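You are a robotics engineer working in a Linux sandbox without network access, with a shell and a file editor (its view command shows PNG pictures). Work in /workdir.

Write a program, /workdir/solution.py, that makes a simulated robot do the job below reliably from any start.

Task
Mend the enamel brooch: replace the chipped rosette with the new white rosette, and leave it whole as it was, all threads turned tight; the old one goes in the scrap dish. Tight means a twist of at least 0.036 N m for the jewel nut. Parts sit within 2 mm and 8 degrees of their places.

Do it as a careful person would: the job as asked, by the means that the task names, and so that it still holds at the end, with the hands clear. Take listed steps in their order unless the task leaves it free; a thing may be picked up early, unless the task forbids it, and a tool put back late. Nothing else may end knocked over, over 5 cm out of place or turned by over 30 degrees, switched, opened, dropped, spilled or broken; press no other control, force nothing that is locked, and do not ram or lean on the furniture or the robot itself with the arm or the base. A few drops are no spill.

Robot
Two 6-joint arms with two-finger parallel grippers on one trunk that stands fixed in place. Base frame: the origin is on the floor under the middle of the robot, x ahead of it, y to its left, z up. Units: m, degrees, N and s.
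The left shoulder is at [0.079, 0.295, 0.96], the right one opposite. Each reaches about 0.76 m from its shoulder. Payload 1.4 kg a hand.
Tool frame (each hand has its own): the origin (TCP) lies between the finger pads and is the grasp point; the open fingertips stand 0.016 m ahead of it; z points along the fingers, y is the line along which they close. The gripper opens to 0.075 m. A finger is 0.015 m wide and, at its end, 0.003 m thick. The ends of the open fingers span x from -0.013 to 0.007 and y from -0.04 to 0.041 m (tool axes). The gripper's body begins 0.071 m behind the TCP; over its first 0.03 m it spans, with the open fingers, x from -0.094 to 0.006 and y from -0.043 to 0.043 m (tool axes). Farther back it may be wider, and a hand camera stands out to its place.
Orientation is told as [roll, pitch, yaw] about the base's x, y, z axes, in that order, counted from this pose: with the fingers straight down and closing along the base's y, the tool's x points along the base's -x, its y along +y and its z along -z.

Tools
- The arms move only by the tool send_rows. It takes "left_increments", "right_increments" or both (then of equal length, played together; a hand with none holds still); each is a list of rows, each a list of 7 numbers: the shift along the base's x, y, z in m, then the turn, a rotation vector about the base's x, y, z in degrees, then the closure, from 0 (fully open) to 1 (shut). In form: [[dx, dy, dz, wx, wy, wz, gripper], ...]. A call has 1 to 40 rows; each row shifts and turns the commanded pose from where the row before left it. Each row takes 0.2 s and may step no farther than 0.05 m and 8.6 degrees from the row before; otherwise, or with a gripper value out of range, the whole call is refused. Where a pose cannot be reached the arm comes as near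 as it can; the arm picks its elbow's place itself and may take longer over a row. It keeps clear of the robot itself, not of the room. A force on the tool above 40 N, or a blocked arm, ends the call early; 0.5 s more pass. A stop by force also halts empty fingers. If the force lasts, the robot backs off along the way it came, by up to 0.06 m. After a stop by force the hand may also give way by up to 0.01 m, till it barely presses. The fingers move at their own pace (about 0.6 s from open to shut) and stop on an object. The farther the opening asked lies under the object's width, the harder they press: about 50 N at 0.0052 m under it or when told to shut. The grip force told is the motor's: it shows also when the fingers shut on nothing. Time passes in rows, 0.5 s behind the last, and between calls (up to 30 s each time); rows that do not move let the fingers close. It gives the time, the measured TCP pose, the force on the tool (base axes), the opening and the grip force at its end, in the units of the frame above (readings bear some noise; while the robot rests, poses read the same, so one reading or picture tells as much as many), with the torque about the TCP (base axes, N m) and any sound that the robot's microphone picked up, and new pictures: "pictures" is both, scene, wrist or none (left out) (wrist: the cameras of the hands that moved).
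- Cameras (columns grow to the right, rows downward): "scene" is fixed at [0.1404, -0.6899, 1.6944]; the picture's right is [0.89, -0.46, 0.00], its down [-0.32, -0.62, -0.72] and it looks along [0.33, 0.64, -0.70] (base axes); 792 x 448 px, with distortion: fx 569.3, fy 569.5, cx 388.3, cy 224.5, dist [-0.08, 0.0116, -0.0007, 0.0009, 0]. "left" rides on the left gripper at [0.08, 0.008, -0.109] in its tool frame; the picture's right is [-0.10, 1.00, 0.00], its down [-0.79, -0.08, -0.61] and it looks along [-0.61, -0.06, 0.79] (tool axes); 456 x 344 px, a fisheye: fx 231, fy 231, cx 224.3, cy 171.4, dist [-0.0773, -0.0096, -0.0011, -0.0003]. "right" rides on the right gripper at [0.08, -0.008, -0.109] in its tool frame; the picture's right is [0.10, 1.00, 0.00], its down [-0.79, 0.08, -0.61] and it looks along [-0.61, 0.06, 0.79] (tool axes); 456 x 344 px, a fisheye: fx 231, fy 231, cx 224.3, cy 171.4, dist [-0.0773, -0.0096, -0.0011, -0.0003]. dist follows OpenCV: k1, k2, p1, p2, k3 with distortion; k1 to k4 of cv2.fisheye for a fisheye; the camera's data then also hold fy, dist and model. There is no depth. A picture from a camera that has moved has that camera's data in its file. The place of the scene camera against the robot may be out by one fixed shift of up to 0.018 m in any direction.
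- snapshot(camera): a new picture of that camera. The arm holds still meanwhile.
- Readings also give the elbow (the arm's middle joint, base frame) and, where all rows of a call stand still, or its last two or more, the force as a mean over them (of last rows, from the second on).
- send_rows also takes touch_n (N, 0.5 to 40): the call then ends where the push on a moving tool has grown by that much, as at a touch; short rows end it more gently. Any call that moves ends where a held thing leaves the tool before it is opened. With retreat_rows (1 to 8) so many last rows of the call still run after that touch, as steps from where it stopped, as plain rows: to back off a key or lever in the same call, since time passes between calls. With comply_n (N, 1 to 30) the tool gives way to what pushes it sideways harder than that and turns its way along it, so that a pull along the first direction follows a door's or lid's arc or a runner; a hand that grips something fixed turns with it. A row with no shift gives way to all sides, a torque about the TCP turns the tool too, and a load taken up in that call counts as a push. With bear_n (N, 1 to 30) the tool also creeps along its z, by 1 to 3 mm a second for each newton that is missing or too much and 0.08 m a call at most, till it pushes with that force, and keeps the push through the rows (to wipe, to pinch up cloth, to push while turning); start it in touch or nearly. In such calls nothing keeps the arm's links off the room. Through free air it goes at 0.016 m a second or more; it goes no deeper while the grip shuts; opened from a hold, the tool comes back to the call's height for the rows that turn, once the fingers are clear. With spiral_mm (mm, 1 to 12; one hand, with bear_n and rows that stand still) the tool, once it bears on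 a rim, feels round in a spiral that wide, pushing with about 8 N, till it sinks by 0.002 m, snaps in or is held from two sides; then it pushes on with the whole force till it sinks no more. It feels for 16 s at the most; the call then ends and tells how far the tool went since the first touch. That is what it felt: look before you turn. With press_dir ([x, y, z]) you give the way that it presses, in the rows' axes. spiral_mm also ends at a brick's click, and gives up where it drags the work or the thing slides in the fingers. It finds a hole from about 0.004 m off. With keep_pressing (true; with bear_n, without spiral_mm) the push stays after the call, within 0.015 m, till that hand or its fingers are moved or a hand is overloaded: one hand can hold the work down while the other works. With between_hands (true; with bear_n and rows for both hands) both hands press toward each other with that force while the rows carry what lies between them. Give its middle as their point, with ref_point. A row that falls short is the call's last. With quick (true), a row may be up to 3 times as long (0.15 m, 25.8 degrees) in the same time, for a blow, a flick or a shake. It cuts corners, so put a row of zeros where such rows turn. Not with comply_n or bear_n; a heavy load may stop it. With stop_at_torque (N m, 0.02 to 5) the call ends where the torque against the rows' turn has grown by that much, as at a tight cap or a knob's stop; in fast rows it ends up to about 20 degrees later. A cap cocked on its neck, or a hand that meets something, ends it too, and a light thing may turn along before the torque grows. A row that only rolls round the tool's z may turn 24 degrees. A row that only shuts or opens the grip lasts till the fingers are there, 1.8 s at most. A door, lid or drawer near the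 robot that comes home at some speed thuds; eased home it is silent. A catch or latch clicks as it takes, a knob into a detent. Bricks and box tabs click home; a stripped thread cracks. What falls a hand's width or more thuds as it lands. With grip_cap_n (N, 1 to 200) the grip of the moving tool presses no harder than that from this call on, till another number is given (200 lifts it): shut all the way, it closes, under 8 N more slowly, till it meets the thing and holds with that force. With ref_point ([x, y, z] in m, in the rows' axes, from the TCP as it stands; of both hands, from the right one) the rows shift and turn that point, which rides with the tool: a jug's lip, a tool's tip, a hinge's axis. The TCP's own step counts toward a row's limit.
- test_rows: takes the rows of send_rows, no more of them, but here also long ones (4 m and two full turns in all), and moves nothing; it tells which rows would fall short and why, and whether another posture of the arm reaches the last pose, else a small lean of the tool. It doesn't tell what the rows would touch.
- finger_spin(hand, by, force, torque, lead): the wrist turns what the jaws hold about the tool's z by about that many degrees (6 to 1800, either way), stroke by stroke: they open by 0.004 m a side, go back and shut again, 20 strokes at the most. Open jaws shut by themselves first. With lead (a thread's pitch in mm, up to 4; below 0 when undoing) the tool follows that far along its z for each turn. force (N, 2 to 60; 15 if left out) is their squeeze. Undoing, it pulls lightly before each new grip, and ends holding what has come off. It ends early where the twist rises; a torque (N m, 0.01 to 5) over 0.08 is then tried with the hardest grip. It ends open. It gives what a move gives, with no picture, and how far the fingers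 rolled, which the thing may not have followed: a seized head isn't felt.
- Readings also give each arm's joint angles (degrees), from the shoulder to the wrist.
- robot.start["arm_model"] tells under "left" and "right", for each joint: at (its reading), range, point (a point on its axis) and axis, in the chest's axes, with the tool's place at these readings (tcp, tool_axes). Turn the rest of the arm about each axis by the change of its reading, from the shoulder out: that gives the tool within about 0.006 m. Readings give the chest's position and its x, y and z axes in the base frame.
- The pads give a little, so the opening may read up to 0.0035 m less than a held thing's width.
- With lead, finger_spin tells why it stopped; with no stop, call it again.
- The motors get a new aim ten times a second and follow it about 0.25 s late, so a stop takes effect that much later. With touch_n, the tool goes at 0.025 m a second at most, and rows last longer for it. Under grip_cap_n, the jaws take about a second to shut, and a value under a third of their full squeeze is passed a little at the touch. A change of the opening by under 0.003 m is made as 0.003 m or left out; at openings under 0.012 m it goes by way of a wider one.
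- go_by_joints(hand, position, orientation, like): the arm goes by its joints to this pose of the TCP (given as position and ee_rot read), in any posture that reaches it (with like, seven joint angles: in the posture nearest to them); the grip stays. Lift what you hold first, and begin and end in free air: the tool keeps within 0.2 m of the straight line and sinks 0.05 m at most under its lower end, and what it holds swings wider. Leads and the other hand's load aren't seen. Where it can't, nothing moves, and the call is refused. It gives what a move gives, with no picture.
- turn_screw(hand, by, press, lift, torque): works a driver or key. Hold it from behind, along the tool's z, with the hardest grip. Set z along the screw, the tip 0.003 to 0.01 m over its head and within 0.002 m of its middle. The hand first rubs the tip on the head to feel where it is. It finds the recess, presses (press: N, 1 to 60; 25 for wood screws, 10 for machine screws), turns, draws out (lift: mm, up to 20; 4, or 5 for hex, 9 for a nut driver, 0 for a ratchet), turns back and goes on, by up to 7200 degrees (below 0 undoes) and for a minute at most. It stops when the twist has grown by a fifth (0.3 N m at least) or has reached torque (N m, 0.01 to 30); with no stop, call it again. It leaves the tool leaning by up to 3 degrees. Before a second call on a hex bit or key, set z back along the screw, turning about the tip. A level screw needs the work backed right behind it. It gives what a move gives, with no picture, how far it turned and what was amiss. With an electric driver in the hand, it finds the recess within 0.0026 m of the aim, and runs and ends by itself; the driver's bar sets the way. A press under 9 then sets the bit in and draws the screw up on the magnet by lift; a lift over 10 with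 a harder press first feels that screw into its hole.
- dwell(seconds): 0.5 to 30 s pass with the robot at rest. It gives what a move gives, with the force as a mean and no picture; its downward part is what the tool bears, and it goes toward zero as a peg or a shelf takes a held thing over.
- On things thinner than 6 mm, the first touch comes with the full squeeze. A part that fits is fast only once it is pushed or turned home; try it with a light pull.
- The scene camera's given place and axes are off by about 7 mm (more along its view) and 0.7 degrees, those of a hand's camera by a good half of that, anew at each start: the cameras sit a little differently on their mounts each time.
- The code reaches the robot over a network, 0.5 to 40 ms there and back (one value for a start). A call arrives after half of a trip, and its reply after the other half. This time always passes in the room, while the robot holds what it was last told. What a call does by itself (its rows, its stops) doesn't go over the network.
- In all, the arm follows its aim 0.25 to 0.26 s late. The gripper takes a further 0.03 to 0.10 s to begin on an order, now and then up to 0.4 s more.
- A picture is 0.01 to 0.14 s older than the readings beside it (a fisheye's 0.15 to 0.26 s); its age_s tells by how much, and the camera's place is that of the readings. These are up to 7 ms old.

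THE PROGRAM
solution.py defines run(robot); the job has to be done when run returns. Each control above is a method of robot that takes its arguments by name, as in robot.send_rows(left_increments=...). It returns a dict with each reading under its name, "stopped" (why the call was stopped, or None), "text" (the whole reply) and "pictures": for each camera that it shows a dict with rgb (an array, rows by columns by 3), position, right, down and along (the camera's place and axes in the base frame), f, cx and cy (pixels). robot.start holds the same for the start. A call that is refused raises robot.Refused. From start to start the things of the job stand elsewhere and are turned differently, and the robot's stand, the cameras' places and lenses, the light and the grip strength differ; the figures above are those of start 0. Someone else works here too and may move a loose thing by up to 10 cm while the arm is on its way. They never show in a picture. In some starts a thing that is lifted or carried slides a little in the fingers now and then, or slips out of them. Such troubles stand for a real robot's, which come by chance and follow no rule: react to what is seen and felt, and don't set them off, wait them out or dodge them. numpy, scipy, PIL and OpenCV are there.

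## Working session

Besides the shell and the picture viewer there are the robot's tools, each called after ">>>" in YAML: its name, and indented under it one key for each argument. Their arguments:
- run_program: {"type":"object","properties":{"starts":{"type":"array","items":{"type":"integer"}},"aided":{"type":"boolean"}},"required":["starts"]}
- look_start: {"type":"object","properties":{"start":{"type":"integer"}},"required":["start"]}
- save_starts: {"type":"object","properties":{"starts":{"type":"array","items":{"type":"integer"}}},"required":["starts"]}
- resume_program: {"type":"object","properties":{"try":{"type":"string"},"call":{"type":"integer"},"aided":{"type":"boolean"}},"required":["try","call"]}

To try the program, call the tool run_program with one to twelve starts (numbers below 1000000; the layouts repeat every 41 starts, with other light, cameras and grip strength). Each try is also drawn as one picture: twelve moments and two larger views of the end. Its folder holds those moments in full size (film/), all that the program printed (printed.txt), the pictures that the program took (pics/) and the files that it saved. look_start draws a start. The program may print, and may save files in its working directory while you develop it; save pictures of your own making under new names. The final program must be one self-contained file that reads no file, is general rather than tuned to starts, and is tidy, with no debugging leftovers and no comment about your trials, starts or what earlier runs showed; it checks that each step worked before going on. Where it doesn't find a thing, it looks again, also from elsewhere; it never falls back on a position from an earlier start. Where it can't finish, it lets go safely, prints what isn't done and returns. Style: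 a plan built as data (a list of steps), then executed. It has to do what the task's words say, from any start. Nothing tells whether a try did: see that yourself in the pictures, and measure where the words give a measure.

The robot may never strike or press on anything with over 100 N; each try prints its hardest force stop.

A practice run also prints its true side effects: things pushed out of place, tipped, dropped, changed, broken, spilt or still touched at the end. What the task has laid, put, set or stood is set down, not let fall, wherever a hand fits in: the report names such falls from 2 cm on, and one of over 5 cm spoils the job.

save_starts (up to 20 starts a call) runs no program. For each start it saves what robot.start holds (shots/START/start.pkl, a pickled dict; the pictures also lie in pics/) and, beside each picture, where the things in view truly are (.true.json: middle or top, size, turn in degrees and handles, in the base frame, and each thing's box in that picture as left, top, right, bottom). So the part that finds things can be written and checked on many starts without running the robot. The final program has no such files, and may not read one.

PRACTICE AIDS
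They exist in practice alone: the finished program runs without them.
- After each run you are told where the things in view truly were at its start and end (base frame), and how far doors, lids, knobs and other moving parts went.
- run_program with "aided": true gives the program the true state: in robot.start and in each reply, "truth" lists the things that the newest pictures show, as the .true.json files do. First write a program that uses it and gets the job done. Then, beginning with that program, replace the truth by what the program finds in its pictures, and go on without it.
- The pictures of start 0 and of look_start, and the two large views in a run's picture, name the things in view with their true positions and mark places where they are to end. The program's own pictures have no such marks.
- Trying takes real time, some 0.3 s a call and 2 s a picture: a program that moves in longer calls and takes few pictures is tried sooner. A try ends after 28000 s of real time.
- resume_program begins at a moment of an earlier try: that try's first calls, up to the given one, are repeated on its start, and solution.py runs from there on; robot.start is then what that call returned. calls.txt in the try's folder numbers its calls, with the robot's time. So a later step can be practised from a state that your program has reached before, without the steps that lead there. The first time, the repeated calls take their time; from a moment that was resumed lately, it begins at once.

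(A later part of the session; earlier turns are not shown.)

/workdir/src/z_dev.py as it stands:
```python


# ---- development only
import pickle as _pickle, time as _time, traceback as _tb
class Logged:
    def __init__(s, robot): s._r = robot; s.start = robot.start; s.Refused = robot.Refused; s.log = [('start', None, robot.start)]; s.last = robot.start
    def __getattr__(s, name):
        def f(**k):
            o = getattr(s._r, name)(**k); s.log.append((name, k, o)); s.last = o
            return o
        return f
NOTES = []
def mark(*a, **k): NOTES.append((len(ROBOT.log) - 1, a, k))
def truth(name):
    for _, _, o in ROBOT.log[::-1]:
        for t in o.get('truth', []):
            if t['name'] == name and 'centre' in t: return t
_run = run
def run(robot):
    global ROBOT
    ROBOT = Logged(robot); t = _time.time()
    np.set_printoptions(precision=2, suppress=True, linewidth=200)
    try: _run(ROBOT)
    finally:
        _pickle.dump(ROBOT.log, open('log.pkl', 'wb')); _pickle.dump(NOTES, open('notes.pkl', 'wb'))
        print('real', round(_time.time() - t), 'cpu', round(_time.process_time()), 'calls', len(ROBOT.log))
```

```bash
cd /workdir; ls; wc -l src/*.py body.py solution.py; cat build.sh
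```

```text
__pycache__
an1.py
an2.py
an3.py
body.py
build.sh
cam.py
edges.py
explore_lib.py
kin.py
lib.py
mont.py
my
pics
plot.py
runs
shots
solution.py
src
start0
survey.py
t1.py
t2.py
t3.py
t4.py
t5.py
t6.py
   84 src/a_base.py
  162 src/b_pic.py
  129 src/c_board.py
  280 src/d_arm.py
   26 src/z_dev.py
   24 body.py
  705 solution.py
 1410 total
#!/bin/bash
cd /workdir; cat src/[a-y]_*.py $1 src/z_dev.py > solution.py; cat src/[a-y]_*.py > lib.py; python3 -m py_compile solution.py
```

```bash
cd /workdir; cat src/a_base.py src/b_pic.py
```

```text
"""Mend the enamel brooch: swap the chipped rosette for the new one and screw the jewel nut tight.

The arm's readings are too coarse for a 3 mm post, so all places are given in the frame of the
brooch board (origin on the mat under the post, x away from the robot, z up), and the hand camera
measures the hand against that board. Lengths are in metres, angles in degrees.
"""
import cv2
import numpy as np
from scipy.spatial.transform import Rotation


class Trouble(Exception):
    """A step could not be done."""


# ---------------------------------------------------------------- rigid motions

UP = np.array([0., 0., 1.])
FINGERS_DOWN = np.diag([-1., 1., -1.])


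def pose(R=np.eye(3), p=(0, 0, 0)):
    T = np.eye(4)
    T[:3, :3], T[:3, 3] = R, p
    return T


def inv(T):
    return pose(T[:3, :3].T, -T[:3, :3].T @ T[:3, 3])


def apply(T, points):
    return np.asarray(points) @ T[:3, :3].T + T[:3, 3]


def shift(x=0., y=0., z=0.):
    return pose(p=(x, y, z))


def turn(axis, degrees):
    return pose(Rotation.from_euler(axis, degrees, degrees=True).as_matrix())


def rotvec(R):
    return Rotation.from_matrix(R[:3, :3]).as_rotvec()


def twist(d):
    """The small motion [shift, rotation vector in radians] as a pose."""
    return pose(Rotation.from_rotvec(d[3:]).as_matrix(), d[:3])


def untwist(T):
    return np.r_[T[:3, 3], rotvec(T)]


def between(A, B, t):
    """The pose at the fraction t of the straight way from A to B."""
    R = Rotation.from_rotvec(t * rotvec(B @ inv(A))).as_matrix() @ A[:3, :3]
    return pose(R, A[:3, 3] + t * (B[:3, 3] - A[:3, 3]))


def wrap(angle, period=360.):
    return (angle + period / 2) % period - period / 2


def yaw_of(T):
    return np.degrees(np.arctan2(T[1, 0] - T[0, 1], T[0, 0] + T[1, 1]))


def tilt_of(T):
    return np.degrees(np.arccos(np.clip(T[2, 2], -1, 1)))


def unit(v):
    return v / (np.linalg.norm(v, axis=-1, keepdims=True) + 1e-12)


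def ring(angles):
    """Level unit vectors at these angles (radians)."""
    angles = np.asarray(angles, float)
    return np.stack([np.cos(angles), np.sin(angles), 0 * angles], -1)


# ---------------------------------------------------------------- pictures

class Picture:
    """A picture of a fisheye hand camera. `camera` is its pose in the board's frame, once known."""

    def __init__(self, data, opening):
        self.rgb = data["rgb"].astype(np.float32)
        self.focal = np.array([data["f"], data.get("fy", data["f"])])
        self.middle = np.array([data["cx"], data["cy"]])
        self.dist = np.asarray(data["dist"], float)
        self.opening = opening
        self.camera = None
        self.hidden = np.zeros(self.rgb.shape[:2], bool)

    def _bend(self, t):
        k, t2 = self.dist, t * t
        return 1 + t2 * (k[0] + t2 * (k[1] + t2 * (k[2] + t2 * k[3])))

    def project(self, camera, points):
        c = apply(inv(camera), points)
        r = np.hypot(c[..., 0], c[..., 1]) + 1e-12
        t = np.arctan2(r, c[..., 2])
        bent = np.where(t < 1.5, t * self._bend(t), 9.)
        return c[..., :2] * (bent / r)[..., None] * self.focal + self.middle

    def rays(self, pixels):
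        m = (np.asarray(pixels, float) - self.middle) / self.focal
        d = np.hypot(m[..., 0], m[..., 1]) + 1e-12
        t = d
        for _ in range(12):
            t = np.minimum(d / self._bend(t), 1.5)
        return np.concatenate([m * (np.sin(t) / d)[..., None], np.cos(t)[..., None]], -1)

    def on_plane(self, camera, rays, z=0.):
        d = rays @ camera[:3, :3].T
        return camera[:2, 3] + d[..., :2] * ((camera[2, 3] - z) / np.maximum(-d[..., 2], 1e-3))[..., None]

    def sample(self, image, pixels, how=cv2.INTER_CUBIC):
        pixels = np.asarray(pixels, np.float32)
        return cv2.remap(image, pixels[..., 0], pixels[..., 1], how)

    def shows(self, pixels):
        size = np.array(self.hidden.shape[::-1])
        ij = np.clip(np.round(pixels).astype(int), 0, size - 1)
        return ~self.hidden[ij[..., 1], ij[..., 0]]

    def outline(self, camera, points):
        """Mask of the pixels that the convex body with these corners covers."""
        t = np.linspace(0, 1, 4)[:, None, None, None]
        points = (points[None, :, None] * t + points[None, None, :] * (1 - t)).reshape(-1, 3)
        mask = np.zeros(self.hidden.shape, np.uint8)
        hull = cv2.convexHull(np.round(self.project(camera, points)).astype(np.int32))
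        return cv2.fillConvexPoly(mask, hull, 1) > 0

    def hide_hand(self, mount, margin):
        """Marks the gripper and the dark rim of the lens as showing nothing of the scene."""
        v, u = np.indices(self.hidden.shape)
        mask = np.hypot(u - self.middle[0], v - self.middle[1]) > .98 * self.focal[0]
        mask |= v > self.project(mount, np.array([.008, 0, -.062]))[1]
        for side in (1, -1):
            for body in FINGER_BODIES:
                mask |= self.outline(mount, (body + [0, self.opening / 2, 0]) * [1, side, 1])
        self.hidden = grow(mask, margin)
        self.hidden[:4] = self.hidden[-4:] = self.hidden[:, :4] = self.hidden[:, -4:] = True

    def edge_normals(self, camera, points, outward, along):
        """Where these edge points lie in the picture, and the picture's direction across each edge."""
        uv = self.project(camera, points)
        n = unit((self.project(camera, points + 1e-4 * along) - uv)[:, ::-1] * [1, -1])
        side = ((self.project(camera, points + 1e-4 * outward) - uv) * n).sum(1)
        return uv, n * np.where(side < 0, -1, 1)[:, None]

    def slopes(self, image, uv, n, reach):
        """The image's rise across each edge, at half-pixel steps up to `reach` pixels to either side."""
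        s = np.arange(-reach - 1.5, reach + 1.51, .5)
        across, along = n[:, None] * s[None, :, None], n[:, ::-1] * [1, -1]
        profile = sum(self.sample(image, (uv + k * along)[:, None] + across) for k in (-.8, 0, .8)) / 3
        return s[2:-2], profile[:, 4:] - profile[:, :-4]

    def jacobian(self, camera, points, n):
        """How far the points move along n (pixels) when the camera is moved by a small twist."""
        uv = self.project(camera, points)
        g = np.stack([((self.project(camera, points + 1e-6 * e) - uv) * n).sum(1) for e in np.eye(3)], 1) / 1e-6
        return -np.hstack([g, np.cross(points, g)])

    def warmth(self):
        """Near 0 for what is grey or white, over 0.2 for wood and gold."""
        soft = cv2.GaussianBlur(self.rgb, (0, 0), .8)
        return (soft[..., 0] - soft[..., 2]) / (soft[..., 0] + soft[..., 2] + 10)


def grow(mask, pixels):
    kernel = cv2.getStructuringElement(cv2.MORPH_ELLIPSE, (2 * pixels + 1,) * 2)
    return cv2.dilate(mask.astype(np.uint8), kernel) > 0


def peaks(steps, slopes):
    """Place and height of the steepest rise in each row; the height is 0 where there is no peak."""
    rows, k = np.arange(len(slopes)), np.argmax(slopes[:, 1:-1], 1) + 1
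    a, b, c = slopes[rows, k - 1], slopes[rows, k], slopes[rows, k + 1]
    place = steps[k] + .25 * np.clip((a - c) / np.minimum(a - 2 * b + c, -1e-6), -2, 2)
    return place, np.where((b >= a) & (b >= c), b, 0)


def robust_step(A, r, weights, scale, prior, pull):
    """Solves A x = r without heeding outliers, against the prior (x + pull)' prior (x + pull)."""
    x = np.zeros(A.shape[1])
    for _ in range(6):
        w = weights / (1 + ((r - A @ x) / scale) ** 2)
        H = A.T @ (A * w[:, None])
        x = np.linalg.solve(H + prior, A.T @ (w * r) - prior @ pull)
    return x, H


# ---------------------------------------------------------------- the camera's place on the hand

# One finger in the tool's frame, with y counted from its gripping face.
FINGER_BODIES = [
    np.array([[.0065, 0, .0154], [.0065, .003, .0154], [-.006, 0, .0154], [.0055, .0078, -.010],
              [.0055, 0, -.010], [-.027, 0, -.010]]),
    np.array([[.0055, .0078, -.010], [.0055, 0, -.010], [-.027, 0, -.010], [.0055, .034, -.072],
              [.0055, 0, -.072], [-.09, 0, -.072]])]


def finger_edges(opening):
    """Points on the outline of both fingers, with the outward and the lengthwise direction."""
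    z, t = np.linspace(.0124, -.0306, 22), np.linspace(0, 1, 16)
    back = np.c_[0 * z + .0055, np.interp(z, [-.0306, -.0102, .0124], [.01607, .0076, .00358]), z]
    face = np.c_[-.0065 - .03 * t, np.interp(t, [0, .35, 1], [-.0002, -.0003, .0008]), .0139 - .036 * t]
    points = np.vstack([back, face, [.0064, .0013, .0154]]) + [0, opening / 2, 0]
    outward = np.repeat([[0, 1., 0], [0, -1, 0], [1, 0, 0]], [22, 16, 1], 0)
    along = np.repeat([[0, .3, -1], [-.6, 0, -.72], [0, 1, 0]], [22, 16, 1], 0)
    return [np.vstack([a, a * [1, -1, 1]]) for a in (points, outward, along)]


def calibrate_mount(pictures, nominal):
    """The camera's pose in the tool's frame, from the outline of the fingers, and its uncertainty."""
    def contrast(picture, mount, reach):
        points, outward, along = finger_edges(picture.opening)
        uv, n = picture.edge_normals(mount, points, outward, along)
        steps, slopes = picture.slopes(picture.rgb, uv, n, reach)
        return picture.jacobian(mount, points, n), steps, np.linalg.norm(slopes, axis=2)

    line = np.arange(-.013, .0131, .001)
    shifts = np.stack(np.meshgrid(line, line, line), -1).reshape(-1, 3)
    score = -.5 * (shifts ** 2).sum(1) / .0035 ** 2
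    for picture in pictures:
        A, steps, slopes = contrast(picture, nominal, 22)
        edge = np.tanh(slopes / 25) - np.tanh(np.roll(slopes, 6, 1) / 25)
        k = np.clip(np.round((shifts @ A[:, :3].T - steps[0]) * 2).astype(int), 0, len(steps) - 1)
        score += edge[np.arange(len(A)), k].sum(1)
    mount = shift(*shifts[np.argmax(score)]) @ nominal
    prior = np.diag([1 / .0035 ** 2] * 3 + [1 / .005 ** 2] * 3) * .5 ** 2
    for reach, scale in ((4, 1.5), (3, .8), (2, .5), (2, .3), (2, .3)):
        found = [contrast(picture, mount, reach) for picture in pictures]
        r, height = np.hstack([peaks(steps, slopes) for _, steps, slopes in found])
        weights = (height > 9) * height ** 2 / (height ** 2 + 25 ** 2)
        x, H = robust_step(np.vstack([f[0] for f in found]), r, weights, scale, prior, untwist(mount @ inv(nominal)))
        mount = twist(x) @ mount
    return mount, .5 * np.sqrt(np.trace(np.linalg.inv(H + prior)[:3, :3]))
```

```bash
cd /workdir; cat src/c_board.py src/d_arm.py
```

```text
# ---------------------------------------------------------------- the board

MAT = np.array([.1037, .2436])          # half sizes of the grey mat
BOARD = np.array([.110, .250])          # half sizes of the wooden board under it
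PEGS = np.array([[-.04, .17], [.05, .095], [.05, .17], [-.04, .095]])
PEG_RADIUS, PEG_HEIGHT = .0119, .0079
BLOCK, BLOCK_HEIGHT = .024, .024        # half size and height of the block that holds the brooch
BENCH_HEIGHTS = (.76, .72, .80, .68, .84)

# Colour mixes in which the edges of the mat, the board, a peg and the block are clean steps.
EDGE_MIXES = np.array([[1, 0, -.55], [0, -1, 0], [1, 0, -1], [1, 0, -1]], np.float32)
EDGE_WEIGHTS = np.array([1, 1, 2, 1.5])


def board_edges(eye):
    """Points on the board's edges as seen from `eye`: place, rising side, direction and kind."""
    found = []

    def line(a, b, rising, kind, count):
        t = (np.arange(count)[:, None] + .5) / count
        a, b = np.array(a, float), np.array(b, float)
        found.append((a + t * (b - a), np.tile(rising, (count, 1)), np.tile(unit(b - a), (count, 1)), [kind] * count))

    for s in (1, -1):
        for (x, y), z, kind in ((MAT, 0, 0), (BOARD, -.0013, 1)):
            if s * eye[0] < x:
                line((s * x, -y, z), (s * x, y, z), (s, 0, 0), kind, 80)
            if s * eye[1] < y:
                line((-x, s * y, z), (x, s * y, z), (0, s, 0), kind, 34)
        if s * eye[0] > .06:
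            line((s * BLOCK, -.022, 0), (s * BLOCK, .022, 0), (-s, 0, 0), 3, 20)
        if s * eye[1] > .06:
            line((-.022, s * BLOCK, 0), (.022, s * BLOCK, 0), (0, -s, 0), 3, 20)
    for peg in PEGS:
        away = np.arctan2(peg[1] - eye[1], peg[0] - eye[0])
        for angles, z in ((np.linspace(-1.4, 1.4, 16), PEG_HEIGHT), (np.pi + np.linspace(-1.3, 1.3, 6), 0)):
            u = ring(away + angles)
            found.append((np.r_[peg, z] + PEG_RADIUS * u, -u, np.cross(UP, u), [2] * len(u)))
    return [np.concatenate(column) for column in zip(*found)]


def track_board(picture, camera, guess, spread):
    """Refines the camera's pose on the board's edges, given a guess and its covariance.

    Returns the pose, its information matrix and the share of the edge points that agree with it.
    """
    images = [picture.rgb @ mix for mix in EDGE_MIXES]
    noise = .6
    prior = np.linalg.inv(spread) * noise ** 2
    for reach, scale in ((7, 3), (5, 1.5), (3, 1), (2, .6), (2, .35), (1.5, .25)):
        points, rising, along, kind = board_edges(camera[:3, 3])
        uv, n = picture.edge_normals(camera, points, rising, along)
        seen = picture.shows(uv) & ((kind != 1) | (reach < 4))
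        r, height = np.zeros((2, len(uv)))
        for k in np.unique(kind[seen]):
            these = seen & (kind == k)
            r[these], height[these] = peaks(*picture.slopes(images[k], uv[these], n[these], reach))
        good = height > np.where(kind == 3, 8, 12)
        if good.sum() < 25:
            return guess, np.zeros((6, 6)), 0.
        A = picture.jacobian(camera, points[good], n[good])
        x, H = robust_step(A, r[good], EDGE_WEIGHTS[kind[good]], scale, prior, untwist(camera @ inv(guess)))
        camera = twist(x) @ camera
    agree = np.zeros(len(uv), bool)
    agree[good] = np.abs(r[good] - A @ x) < .7
    shares = [agree[seen].mean()] + [agree[seen & (kind == 2)].mean() + .2] * int((seen & (kind == 2)).sum() > 15)
    picture.dbg = (uv, seen, agree, kind)
    return camera, H / noise ** 2, min(shares)


def pull_to_mat(picture, guess, start):
    """Draws a rough camera pose (`start` metres off) onto the mat's border and the pegs."""
    warmth = cv2.GaussianBlur(np.clip(picture.warmth(), 0, .28), (0, 0), .7)
    border = (warmth < .14) & grow(warmth >= .14, 1) & ~picture.hidden
    uv = np.argwhere(border)[:, ::-1].astype(float)
    n = unit(np.stack([cv2.Sobel(warmth, cv2.CV_32F, *d)[border] for d in ((1, 0), (0, 1))], 1))
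    rays, beside = picture.rays(uv), picture.rays(uv + n)
    sides, half = np.array([[-1., 0], [1, 0], [0, -1], [0, 1]]), np.repeat(MAT, 2)
    at_eye = np.eye(6)
    at_eye[:3, 3:] = -np.cross(np.eye(3), guess[:3, 3]).T
    prior = at_eye.T @ np.diag([1 / .02 ** 2] * 3 + [1 / .08 ** 2] * 3) @ at_eye
    camera = guess
    for tolerance in np.geomspace(start, .002, 10):
        at = picture.on_plane(camera, rays)
        step = picture.on_plane(camera, beside) - at
        facing, k = unit(step), np.argmax(step @ sides.T, 1)
        rising = sides[k]
        off = (at * rising).sum(1) - half[k]
        good = ((facing * rising).sum(1) > .9) & (np.abs(off) < 2 * tolerance)
        good &= (np.abs(at) < MAT + 2 * tolerance).all(1) & (np.linalg.norm(step, axis=1) < .008)
        points = np.c_[at - off[:, None] * rising, 0 * off]
        radial = picture.on_plane(camera, rays, PEG_HEIGHT / 2)[:, None] - PEGS[:3]
        miss = np.linalg.norm(radial + unit(facing)[:, None] * PEG_RADIUS, axis=2)
        j = np.argmin(miss, 1)
        on_peg = (miss.min(1) < 2 * tolerance + .003) & ~good
        points[on_peg] = np.c_[PEGS[j] - facing * PEG_RADIUS, 0 * off + PEG_HEIGHT / 2][on_peg]
        rising = np.where(on_peg[:, None], facing, rising)
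        off = np.where(on_peg, np.maximum(miss.min(1) - .002, 0), off)
        good |= on_peg
        if good.sum() < 30:
            break
        rising = np.c_[rising, 0 * off][good]
        q, across = picture.edge_normals(camera, points[good], rising, np.cross(UP, rising))
        A, w = picture.jacobian(camera, points[good], across), 1 / (1 + (off[good] / tolerance) ** 2) ** 2
        r = ((uv[good] - q) * across).sum(1)
        x, _ = robust_step(A, r, w, 1e3, prior * (tolerance / .001) ** 2, untwist(camera @ inv(guess)))
        camera = twist(x) @ camera
    return camera


def board_guesses(picture, camera):
    """Likely poses of the board in the frame in which the camera's pose is given, the best first."""
    cell, band = .006, .024
    grey = np.where(picture.warmth() < .14, 1., -1.).astype(np.float32) * ~picture.hidden
    x, y = np.meshgrid(np.arange(-.1, 1.1, cell), np.arange(-.8, .8, cell), indexing="ij")
    u = np.stack(np.meshgrid(*[np.arange(-50, 51) * cell] * 2, indexing="ij"), -1)
    found = []
    for height in BENCH_HEIGHTS:
        top = picture.sample(grey, picture.project(camera, np.stack([x, y, 0 * x + height], -1)), cv2.INTER_LINEAR)
        for yaw in range(-90, 90, 5):
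            outside = (np.abs(u @ turn("z", yaw)[:2, :2]) - MAT).max(-1)
            template = np.select([outside < -band, outside < 0, outside < band], [.3, 1, -1.3], 0).astype(np.float32)
            score = cv2.filter2D(top, -1, template, borderType=cv2.BORDER_CONSTANT)
            best = np.unravel_index(np.argmax(score), score.shape)
            found.append((score[best] * (1 - abs(height - BENCH_HEIGHTS[0])), x[best], y[best], height, yaw))
    found.sort(reverse=True)
    return [shift(*f[1:4]) @ turn("z", f[4] + flip) for f in found[:6] for flip in (0, 180)]


# ---------------------------------------------------------------- one arm

JOINTS = [0, 1, 3, 4, 5, 6]                             # the third of the seven readings is no joint
FRICTION = np.array([.4, 1.3, .7, .7, .85, .7])         # how far a joint trails its command
PULSE = np.array([.75, 2.0, 1.0, 1.15, 1.35, 1.05])     # the short push that just moves a joint
BACKLASH = np.array([.19, .10, .08, .10, .2, .12])      # play between a motor and its link
TIP = np.array([0., 0., .016])                          # between the fingertips, in the tool's frame
OPENING = .075


def grip_pose(point, yaw, lean=0.):
    """The tool's pose with its fingertips about `point`, leaning toward the camera's side."""
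    return shift(*point) @ turn("z", yaw) @ turn("y", -lean) @ pose(FINGERS_DOWN) @ shift(*-TIP)


class Arm:
    """Moves one arm by its joints against their friction, and tracks where it truly is on the board."""

    def __init__(self, robot, side):
        self.robot, self.side = robot, side
        start, model = robot.start, robot.start["arm_model"][side]
        chest = pose(np.array(start["chest axes"]).T, start["chest position"])
        self.zero, self.limits = np.array(model["at"])[JOINTS], np.array(model["range"], float)[JOINTS]
        self.limits += np.array([[5, -5], [5, -5], [16, -5], [3, -3], [4, -4], [4, -4]])
        self.pivots = apply(chest, np.array(model["point"])[JOINTS])
        self.axes = unit(np.array(model["axis"])[JOINTS] @ chest[:3, :3].T)
        self.home = chest @ pose(Rotation.from_matrix(np.array(model["tool_axes"]).T).as_matrix(), model["tcp"])
        self.q = self.read_joints(start)
        self.reading, self.command, self.closure = start, self.q.copy(), 0.
        self.pulse = np.array([PULSE, PULSE])           # learnt, for turning forward and backward
        self.friction = np.array([FRICTION, FRICTION])
        self.base = np.eye(4)                           # the robot's base in the board's frame
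        self.offset, self.play = np.zeros((2, 6))       # true joint angle less its reading
        self.doubt = None                               # covariance of base, offset and play
        data = start["pictures"][side]
        axes = Rotation.from_matrix(np.array([data["right"], data["down"], data["along"]]).T)
        self.nominal_mount = inv(self.forward(self.q)) @ pose(axes.as_matrix(), data["position"])
        self.mount = self.nominal_mount
        self.finger_pictures = [Picture(data, self.opening)]

    # -- kinematics

    def chain(self, q):
        """The tool's pose at these joint angles, and each joint's twist."""
        T, twists = np.eye(4), []
        for axis, pivot, angle in zip(self.axes, self.pivots, np.radians(q - self.zero)):
            a, p = T[:3, :3] @ axis, apply(T, pivot)
            twists.append([p[1] * a[2] - p[2] * a[1], p[2] * a[0] - p[0] * a[2], p[0] * a[1] - p[1] * a[0], *a])
            R = cv2.Rodrigues(axis * angle)[0]
            T = T @ pose(R, pivot - R @ pivot)
        return T @ self.home, np.array(twists).T

    def forward(self, q):
        return self.chain(q)[0]

    def rates(self, q, point):
        """Motion of a point of the tool (metres) and the tool's turn (radians), per degree of each joint."""
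        T, twists = self.chain(q)
        linear = twists[:3] + np.cross(twists[3:].T, apply(T, point)).T
        return T, np.radians(np.vstack([linear, twists[3:]]))

    def read_joints(self, reading):
        """The joint angles, made finer with the help of the tool's pose."""
        q = np.array(reading[self.side + "_joint angles"])[JOINTS]
        T, J = self.rates(q, np.zeros(3))
        R = Rotation.from_euler("xyz", reading[self.side + "_ee_rot"], degrees=True).as_matrix() @ FINGERS_DOWN
        miss = np.r_[reading[self.side + "_position"] - T[:3, 3], rotvec(R @ T[:3, :3].T)]
        w = np.repeat([1e4, 1e3], 3)
        A = np.vstack([J * w[:, None], np.eye(6) / .06])
        return q + np.linalg.lstsq(A, np.r_[miss * w, np.zeros(6)], rcond=None)[0]

    def solve(self, target, near=None):
        """Joint readings at which the tool truly has this pose on the board, or None."""
        target = inv(self.base) @ target
        q = (self.q if near is None else near) + self.offset
        for _ in range(25):
            T, J = self.rates(q, np.zeros(3))
            miss = np.r_[target[:3, 3] - T[:3, 3], rotvec(target @ inv(T))]
            if np.abs(miss).max() < 1e-5:
                q = q - self.offset
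                return q if self.margin(q) >= 0 else None
            q = q + np.clip(np.linalg.solve(J.T @ J + 1e-10 * np.eye(6), J.T @ miss), -20, 20)
            q[2] = max(q[2], 5)
        return None

    def margin(self, q):
        return min((q - self.limits[:, 0]).min(), (self.limits[:, 1] - q).min())

    @property
    def tool(self):
        """The tool's true pose on the board."""
        return self.base @ self.forward(self.q + self.offset + self.play)

    @property
    def tip(self):
        return apply(self.tool, TIP)

    @property
    def opening(self):
        return self.reading[self.side + "_gripper_width"]

    # -- readings and pictures

    def note(self, reading):
        """Takes in a reply of the robot: the play follows the motors, and doubt grows with the way gone."""
        q = self.read_joints(reading)
        moved, self.q, self.reading = q - self.q, q, reading
        moved = moved * (np.abs(moved) > .05)
        self.play = np.clip(self.play - moved, np.minimum(self.play, -BACKLASH), np.maximum(self.play, BACKLASH))
        if self.doubt is not None:
            kept = np.exp(-np.abs(moved) / .5)
            self.play = np.where(kept < .3, np.clip(self.play, -BACKLASH, BACKLASH), self.play)
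            keep = np.r_[np.ones(12), kept]
            growth = np.r_[np.zeros(6), .002 * np.abs(moved), .15 ** 2 * (1 - kept ** 2) + .02 ** 2]
            self.doubt = self.doubt * np.outer(keep, keep) + np.diag(growth)

    def snapshot(self):
        picture = Picture(self.robot.snapshot(camera=self.side)["pictures"][self.side], self.opening)
        picture.hide_hand(self.mount, 4)
        return picture

    def camera_rates(self):
        """The camera's twist on the board per unit of base, offset and play."""
        twists = self.chain(self.q + self.offset + self.play)[1]
        turns = self.base[:3, :3] @ twists[3:]
        joints = np.radians(np.vstack([self.base[:3, :3] @ twists[:3] + np.cross(self.base[:3, 3], turns.T).T, turns]))
        return np.hstack([np.eye(6), joints, joints])

    def register(self, picture):
        """Finds the board in a picture and corrects the arm's model by it. Tells whether that worked."""
        guess, J = self.tool @ self.mount, self.camera_rates()
        spread = J @ self.doubt @ J.T + np.diag([1e-4 ** 2] * 3 + [5e-4 ** 2] * 3)
        sure = np.sqrt(np.trace(spread[3:, 3:])) < .02
        best = None
        for start in (0, .012, .03) if sure else (.03, .012):
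            camera = pull_to_mat(picture, guess, start) if start else guess
            result = track_board(picture, camera, guess, spread * (4 if start else 1))
            best = result if best is None or result[2] > best[2] else best
            if best[2] > .72:
                break
        camera, information, picture.share = best
        picture.camera = guess
        if picture.share < .55:
            return False
        prior = np.linalg.inv(self.doubt)
        gain = self.doubt @ J.T @ np.linalg.inv(spread)
        picture.jump = untwist(inv(guess @ inv(self.mount)) @ camera @ inv(self.mount))
        for _ in range(3):
            x = gain @ untwist(camera @ inv(self.tool @ self.mount))
            self.base = twist(x[:6]) @ self.base
            self.offset, self.play = self.offset + x[6:12], self.play + x[12:]
        self.doubt = np.linalg.inv(prior + J.T @ information @ J)
        picture.camera = self.tool @ self.mount
        picture.doubt = J @ self.doubt @ J.T
        return True

    def find_board(self, picture):
        """Looks for the board anywhere in the picture."""
        best = (0, None)
        for board in board_guesses(picture, self.forward(self.q) @ self.mount):
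            self.start_tracking(inv(board))
            self.register(picture)
            best = max(best, (picture.share, board), key=lambda b: b[0])
            if picture.share > .8:
                return True
        self.start_tracking(inv(best[1]))
        return self.register(picture) and picture.share > .65

    def start_tracking(self, base):
        self.base, self.offset, self.play = base, np.zeros(6), np.zeros(6)
        self.doubt = np.diag(np.r_[.03, .03, .03, .006, .006, .1, [2.] * 6, [.15] * 6] ** 2)

    # -- moving

    def send(self, commands, **options):
        """Runs through these joint commands, one row each (more where a row would be too long)."""
        rows, last = [], self.forward(self.command)
        for q in commands:
            T = self.forward(q)
            step = np.r_[T[:3, 3] - last[:3, 3], np.degrees(rotvec(T @ inv(last)))]
            parts = int(max(np.linalg.norm(step[:3]) / .048, np.linalg.norm(step[3:]) / 8.4)) + 1
            rows += [[*map(float, step / parts), float(self.closure)]] * parts
            last = T
        for i in range(0, len(rows), 40):
            reply = self.robot.send_rows(**{self.side + "_increments": rows[i:i + 40]}, **options)
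            self.note(reply)
            if reply["stopped"] or "out of reach" in reply["text"]:
                self.command = self.q.copy()
                return False
        self.command = np.array(commands[-1], float)
        return True

    @property
    def bias(self):
        """Command less angle at which a joint is driven neither way."""
        return (self.friction[0] - self.friction[1]) / 2

    def lead(self, direction):
        """What to add to the commands so that joints moving in this direction don't trail."""
        return self.bias + np.clip(direction, -1, 1) * self.friction.mean(0)

    def follow(self, path, rest=1, learn=True):
        """Moves through these joint angles, a row each, leading every joint by its friction."""
        path, start = np.array(path), self.q
        steps = np.diff(np.vstack([start, path]), axis=0)
        commands = [q + self.lead(step / .08) for q, step in zip(path, steps)]
        done = self.send(commands + commands[-1:] * rest + [path[-1] + self.bias])
        if done and learn:
            for j in np.flatnonzero((np.abs(steps[-2:]).min(0) > .08) & (np.abs(path[-1] - start) > 1.5)):
                way = int(steps[-1, j] < 0)
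                short = (path[-1, j] - self.q[j]) * np.sign(steps[-1, j])
                self.friction[way, j] += .4 * np.clip(short, -1, 1)
        return done

    def line(self, target, speed=.02):
        """Joint angles along the straight way to a pose on the board, easing in and out."""
        start = self.base @ self.forward(self.q + self.offset)
        length = max(np.linalg.norm(target[:3, 3] - start[:3, 3]) / speed,
                     np.degrees(np.linalg.norm(rotvec(target @ inv(start)))) / 6)
        count = int(length * 1.3) + 2
        path, q = [], self.q
        for t in np.arange(1, count + 1) / count:
            q = self.solve(between(start, target, t - .1 * np.sin(2 * np.pi * t)), q)
            if q is None:
                return None
            path.append(q)
        return path

    def nudge(self, change, learn=True):
        """Turns joints by small angles with one short push each."""
        active, way = np.abs(change) > .035, (change < 0).astype(int)
        start, joints = self.q, np.arange(6)
        push = np.sign(change) * (self.pulse[way, joints] + 1.25 * np.abs(change))
        rest = start + change * active + self.bias
        self.send([np.where(active, start + self.bias + push, rest), rest])
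        if learn:
            short = np.clip((change - (self.q - start)) * np.sign(change), -.5, .35)
            stuck = np.abs(self.q - start) < .04
            self.pulse[way, joints] += active * (.8 * short + .05 * stuck)
            self.pulse = np.clip(self.pulse, .3 * PULSE, 2.2 * PULSE)

    def miss(self, target, point):
        """Shift of a point of the tool, and turn of the tool, that are still needed."""
        tool = self.tool
        return np.r_[apply(target, point) - apply(tool, point), np.degrees(rotvec(target @ inv(tool)))]

    def settle(self, target, across, height=.001, angle=1., point=TIP, tries=14):
        """Nudges the tool until its `point` is within `across` and `height` of the target pose's."""
        tolerance = np.array([across, across, height, angle, angle, angle])
        for _ in range(tries):
            miss = self.miss(target, point) / tolerance
            if max(np.hypot(*miss[:2]), np.abs(miss[2:]).max()) < 1:
                return True
            J = self.rates(self.q + self.offset, point)[1]
            J = np.vstack([self.base[:3, :3] @ J[:3], np.degrees(self.base[:3, :3] @ J[3:])]) / tolerance[:, None]
            change = fewest_joints(J, miss)
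            slack = np.clip(self.play + np.sign(change) * BACKLASH, -2 * BACKLASH, 2 * BACKLASH)
            self.nudge(np.clip(change + slack * (slack * change > 0), -2, 2))
        return False

    def set_opening(self, width, **options):
        self.closure = float(np.clip(1 - width / OPENING, 0, 1))
        self.send([self.command] * 2, **options)


def fewest_joints(J, miss):
    """Joint changes that cancel most of the miss; each joint used costs its own scatter."""
    best = (np.inf, None)
    for code in range(1, 64):
        used = (code >> np.arange(6)) & 1 > 0
        A = J[:, used]
        x = np.linalg.solve(A.T @ A + .3 * np.eye(A.shape[1]), A.T @ miss)
        cost = ((A @ x - miss) ** 2).sum() + (A ** 2).sum(0) @ (.07 ** 2 + (.15 * x) ** 2)
        if cost < best[0]:
            change = np.zeros(6)
            change[used] = x
            best = (cost, change)
    return best[1]
```

```bash
cd /workdir; cat src/z_dev.py body.py; cat mont.py plot.py
```

```text
# ---- development only
import pickle as _pickle, time as _time, traceback as _tb
class Logged:
    def __init__(s, robot): s._r = robot; s.start = robot.start; s.Refused = robot.Refused; s.log = [('start', None, robot.start)]; s.last = robot.start
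    def __getattr__(s, name):
        def f(**k):
            o = getattr(s._r, name)(**k); s.log.append((name, k, o)); s.last = o
            return o
        return f
NOTES = []
def mark(*a, **k): NOTES.append((len(ROBOT.log) - 1, a, k))
def truth(name):
    for _, _, o in ROBOT.log[::-1]:
        for t in o.get('truth', []):
            if t['name'] == name and 'centre' in t: return t
_run = run
def run(robot):
    global ROBOT
    ROBOT = Logged(robot); t = _time.time()
    np.set_printoptions(precision=2, suppress=True, linewidth=200)
    try: _run(ROBOT)
    finally:
        _pickle.dump(ROBOT.log, open('log.pkl', 'wb')); _pickle.dump(NOTES, open('notes.pkl', 'wb'))
        print('real', round(_time.time() - t), 'cpu', round(_time.process_time()), 'calls', len(ROBOT.log))
def look(arm,tag=''):
    p=arm.snapshot(); ok=arm.register(p); mark('look',camera=p.camera,mount=arm.mount,tag=tag)
    print('look',len(ROBOT.log)-1,tag,ok,'%.2f'%p.share,'tip',arm.tip*1e3,'jump',p.jump[:3]*1e3 if ok else '',np.degrees(p.jump[3:]) if ok else '')
    return p
def setup(robot):
    arm=Arm(robot,'left'); other=Arm(robot,'right')
    other.follow(other.line(grip_pose([.27,-.27,.98],0)))
    arm.follow(arm.line(grip_pose([.36,.10,.93],-25,10)))
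    p=arm.snapshot(); arm.finger_pictures.append(p)
    arm.mount,u=calibrate_mount(arm.finger_pictures,arm.nominal_mount); print('mount',arm.mount[:3,3]*1e3,u*1e3)
    p.hide_hand(arm.mount,4)
    print('found',arm.find_board(p),p.share,inv(arm.base)[:3,3],yaw_of(arm.base),arm.offset)
    return arm
def run(robot):
    arm=setup(robot)
    for pt,yaw,lean in (([0,0,.10],-30,0),([0,0,.08],-90,0),([0,0,.08],0,0),([0,0,.075],-30,15),([-.04,.095,.04],-10,0),([0,-.06,.02],-40,0)):
        T=grip_pose(pt,yaw,lean); arm.follow(arm.line(T)); print('miss',arm.miss(T,TIP)*[1e3,1e3,1e3,1,1,1])
        arm.finger_pictures.append(look(arm))
        for i in range(3):
            n=len(ROBOT.log); ok=arm.settle(T,.0004,.001,1.); n=len(ROBOT.log)-n
            look(arm); print('   settle',ok,n,arm.miss(T,TIP)*[1e3,1e3,1e3,1,1,1])
        if pt[0]<0: arm.follow(arm.line(grip_pose([-.02,0,.09],-30)))
    print(arm.pulse,arm.friction,arm.offset,inv(arm.base)[:3,3],sep='\n')
    m,u=calibrate_mount(arm.finger_pictures,arm.nominal_mount); print('mount',m[:3,3]*1e3,u*1e3)
import sys
from PIL import Image
def mont(files,out,cols=2,scale=2,crop=None):
    ims=[Image.open(f).convert('RGB') if isinstance(f,str) else Image.fromarray(f) for f in files]
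    if crop: ims=[i.crop(crop) for i in ims]
    ims=[i.resize((int(i.width*scale),int(i.height*scale)),Image.BICUBIC) for i in ims]
    w=max(i.width for i in ims);h=max(i.height for i in ims)
    W=Image.new('RGB',(w*cols,h*((len(ims)+cols-1)//cols)))
    for k,i in enumerate(ims): W.paste(i,((k%cols)*w,(k//cols)*h))
    W.save(out)
if __name__=='__main__':
    mont(sys.argv[4:],sys.argv[1],int(sys.argv[2]),float(sys.argv[3]))
import numpy as np,cv2
COL=[(0,0,200),(220,0,0),(0,150,0),(200,120,0),(150,0,150),(0,150,150)]
def panel(series,title='',W=500,H=380,lines=True):
    im=np.full((H,W,3),255,np.uint8); X=np.concatenate([s[0] for s in series]);Y=np.concatenate([s[1] for s in series])
    x0,x1,y0,y1=np.nanmin(X),np.nanmax(X)+1e-9,np.nanmin(Y),np.nanmax(Y)+1e-9
    f=lambda x,y:(int(45+(x-x0)/(x1-x0)*(W-55)),int(H-25-(y-y0)/(y1-y0)*(H-45)))
    def ticks(a,b):
        st=10**np.floor(np.log10((b-a)/4)); st*=[m for m in(1,2,5,10) if (b-a)/(st*m)<9][0]; return np.arange(np.ceil(a/st),b/st)*st
    for t in ticks(x0,x1): cv2.line(im,f(t,y0),f(t,y1),(220,)*3);cv2.putText(im,'%g'%round(t,6),(f(t,y0)[0]-8,H-8),0,.4,(0,0,0))
    for t in ticks(y0,y1): cv2.line(im,f(x0,t),f(x1,t),(220,)*3);cv2.putText(im,'%g'%round(t,6),(2,f(x0,t)[1]+4),0,.4,(0,0,0))
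    for s,c in zip(series,COL*9):
        P=[f(x,y) for x,y in zip(s[0],s[1]) if np.isfinite(x+y)]
        if lines and len(s)<3: cv2.polylines(im,[np.array(P,np.int32)],False,c,1,cv2.LINE_AA)
        for q in P: cv2.circle(im,q,2 if len(s)<3 else 3,c,-1)
    cv2.putText(im,title,(50,14),0,.5,(0,0,0)); return im
```

>>> run_program:
  starts: [2]
  aided: true

```text
start 2: the program ran to its end; ended at 124 s after 133 calls; force stops 0; side effects: brooch board is still touched; picture: runs/009_start2/film.png
truly, at the start (base frame, m): new white rosette middle [0.368, 0.125, 0.77], turned -80.0 degrees; pink rosette middle [0.408, 0.03, 0.794], turned -90.0 degrees; yellow rosette middle [0.408, 0.03, 0.8], turned -90.0 degrees; jewel nut middle [0.408, 0.03, 0.809], turned -90.0 degrees; chipped rosette middle [0.408, 0.03, 0.789], turned -90.0 degrees; scrap dish top [0.428, -0.13, 0.763], turned 180.0 degrees; brooch back middle [0.397, 0.03, 0.791], turned -90.0 degrees; scrap dish middle [0.428, -0.13, 0.768], turned -90.0 degrees; brooch board middle [0.408, 0.03, 0.766], turned -90.0 degrees; orange earring card middle [0.58, 0.25, 0.753], turned -85.0 degrees; brooch leaflet middle [0.652, -0.02, 0.883], turned -90.0 degrees; padded mailer middle [0.63, -0.32, 0.757], turned -88.0 degrees; purple earring card middle [0.665, 0.245, 0.753], turned -94.0 degrees
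truly, at the end (base frame, m): new white rosette middle [0.368, 0.125, 0.77], turned -80.0 degrees; pink rosette middle [0.408, 0.03, 0.794], turned -90.0 degrees; yellow rosette middle [0.408, 0.03, 0.8], turned -90.0 degrees; jewel nut middle [0.408, 0.03, 0.809], turned -90.0 degrees; chipped rosette middle [0.408, 0.03, 0.789], turned -90.0 degrees; scrap dish top [0.428, -0.13, 0.763], turned 180.0 degrees; brooch back middle [0.397, 0.03, 0.791], turned -90.0 degrees; brooch board middle [0.408, 0.03, 0.766], turned -90.0 degrees; scrap dish middle [0.428, -0.13, 0.768], turned -90.0 degrees; brooch leaflet middle [0.652, -0.02, 0.883], turned -90.0 degrees; orange earring card middle [0.58, 0.25, 0.753], turned -85.0 degrees; padded mailer middle [0.63, -0.32, 0.757], turned -88.0 degrees; purple earring card middle [0.665, 0.245, 0.753], turned -94.0 degrees; scarf middle [0.464, -0.544, 0.773], its own corners [[0.435, -0.571, 0.755], [0.385, -0.63, 0.797], [0.397, -0.458, 0.75], [0.499, -0.441, 0.75]], 23% lying open; green earring card middle [0.75, 0.25, 0.753], turned -88.0 degrees
1   1.85  0.29 -0.38  0.73]
look 38  True 0.92 tip [-0.33 -0.91 77.18] jump [-1.63  2.12  0.95] [-0.31 -0.09 -0.23]
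look 46  True 0.92 tip [ 1.07  0.26 80.55] jump [-1.13  0.18 -0.67] [-0.03 -0.32  0.1 ]
   settle True 7 [-1.07 -0.26 -0.55 -0.28  0.29  0.79]
look 58  True 0.93 tip [ 0.36 -0.26 80.12] jump [-0.47 -0.47 -0.44] [-0.07 -0.27 -0.02]
   settle True 11 [-0.36  0.26 -0.12 -0.28  0.17 -0.61]
look 60  True 0.93 tip [-0.11 -0.44 80.27] jump [ 0.34 -0.45 -0.05] [0.13 0.07 0.09]
   settle True 1 [ 0.11  0.44 -0.27 -0.12  0.08 -0.01]
miss [ 0.04 -1.69  0.35 -0.05 -0.51 -0.45]
look 62  True 0.90 tip [-2.03  2.82 74.65] jump [ 2.18 -0.02 -0.57] [-0.06  0.14  0.32]
look 66  True 0.91 tip [-1.7  -0.7  74.79] jump [ 1.35 -1.43 -0.12] [ 0.31  0.23 -0.11]
   settle True 3 [ 1.7   0.7   0.21  0.68 -0.49 -0.54]
look 70  True 0.91 tip [ 0.17  1.14 74.85] jump [ 0.39  0.94 -0.1 ] [-0.16  0.06  0.1 ]
   settle True 3 [-0.17 -1.14  0.15  0.16  0.05  0.24]
look 74  True 0.91 tip [-0.55 -1.12 74.96] jump [ 0.25 -1.11  0.08] [ 0.29  0.04 -0.09]
   settle True 3 [ 0.55  1.12  0.04  0.83 -0.21 -0.18]
miss [-0.82  0.49  2.55 -0.53 -0.15  0.34]
look 76  True 0.73 tip [-38.93  93.74  38.15] jump [-0.37 -0.63 -0.71] [ 0.3  -0.03 -0.32]
look 78  True 0.76 tip [-39.58  95.58  41.13] jump [-0.06  0.39 -0.79] [-0.08 -0.06  0.09]
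   settle True 1 [-0.42 -0.58 -1.13 -0.56 -0.2   0.37]
look 83  True 0.75 tip [-39.56  93.68  40.9 ] jump [-0.48 -1.02 -0.26] [ 0.29 -0.1   0.09]
   settle True 4 [-0.44  1.32 -0.9   0.01 -0.29  0.44]
look 89  True 0.77 tip [-39.91  95.55  39.77] jump [0.2  0.45 0.49] [-0.15  0.07 -0.2 ]
   settle True 5 [-0.09 -0.55  0.23 -0.7  -0.27 -0.56]
miss [-6.63  1.4  -6.88  0.68  1.39 -0.32]
look 92  True 0.99 tip [  7.9  -62.14  25.28] jump [-1.38  0.13  1.64] [-0.36 -0.09  0.35]
look 107  True 0.96 tip [ -2.77 -60.12  16.24] jump [ 0.99 -1.4   0.43] [0.25 0.19 0.16]
   settle False 14 [2.77 0.12 3.76 1.12 0.55 0.38]
look 118  True 0.96 tip [ -2.   -60.22  17.96] jump [ 1.05 -1.29  1.31] [0.23 0.26 0.12]
   settle True 10 [2.   0.22 2.04 0.91 0.51 0.23]
look 133  True 0.96 tip [  1.77 -59.21  20.91] jump [-0.43  0.71 -0.56] [-0.2  -0.1   0.11]
   settle False 14 [-1.77 -0.79 -0.91  1.31  2.62  0.36]
[[0.75 2.73 1.2  2.53 2.67 1.38]
 [0.75 2.18 2.2  0.96 1.62 1.06]]
[[0.63 1.47 0.9  0.79 0.85 0.82]
 [0.47 1.71 1.02 0.86 0.87 0.76]]
[ 0.64 -0.32  0.46 -1.74  1.9   0.49]
[0.41 0.03 0.76]
mount [  78.75    5.01 -114.36] 0.17631412790547613
real 115 cpu 3 calls 134
```

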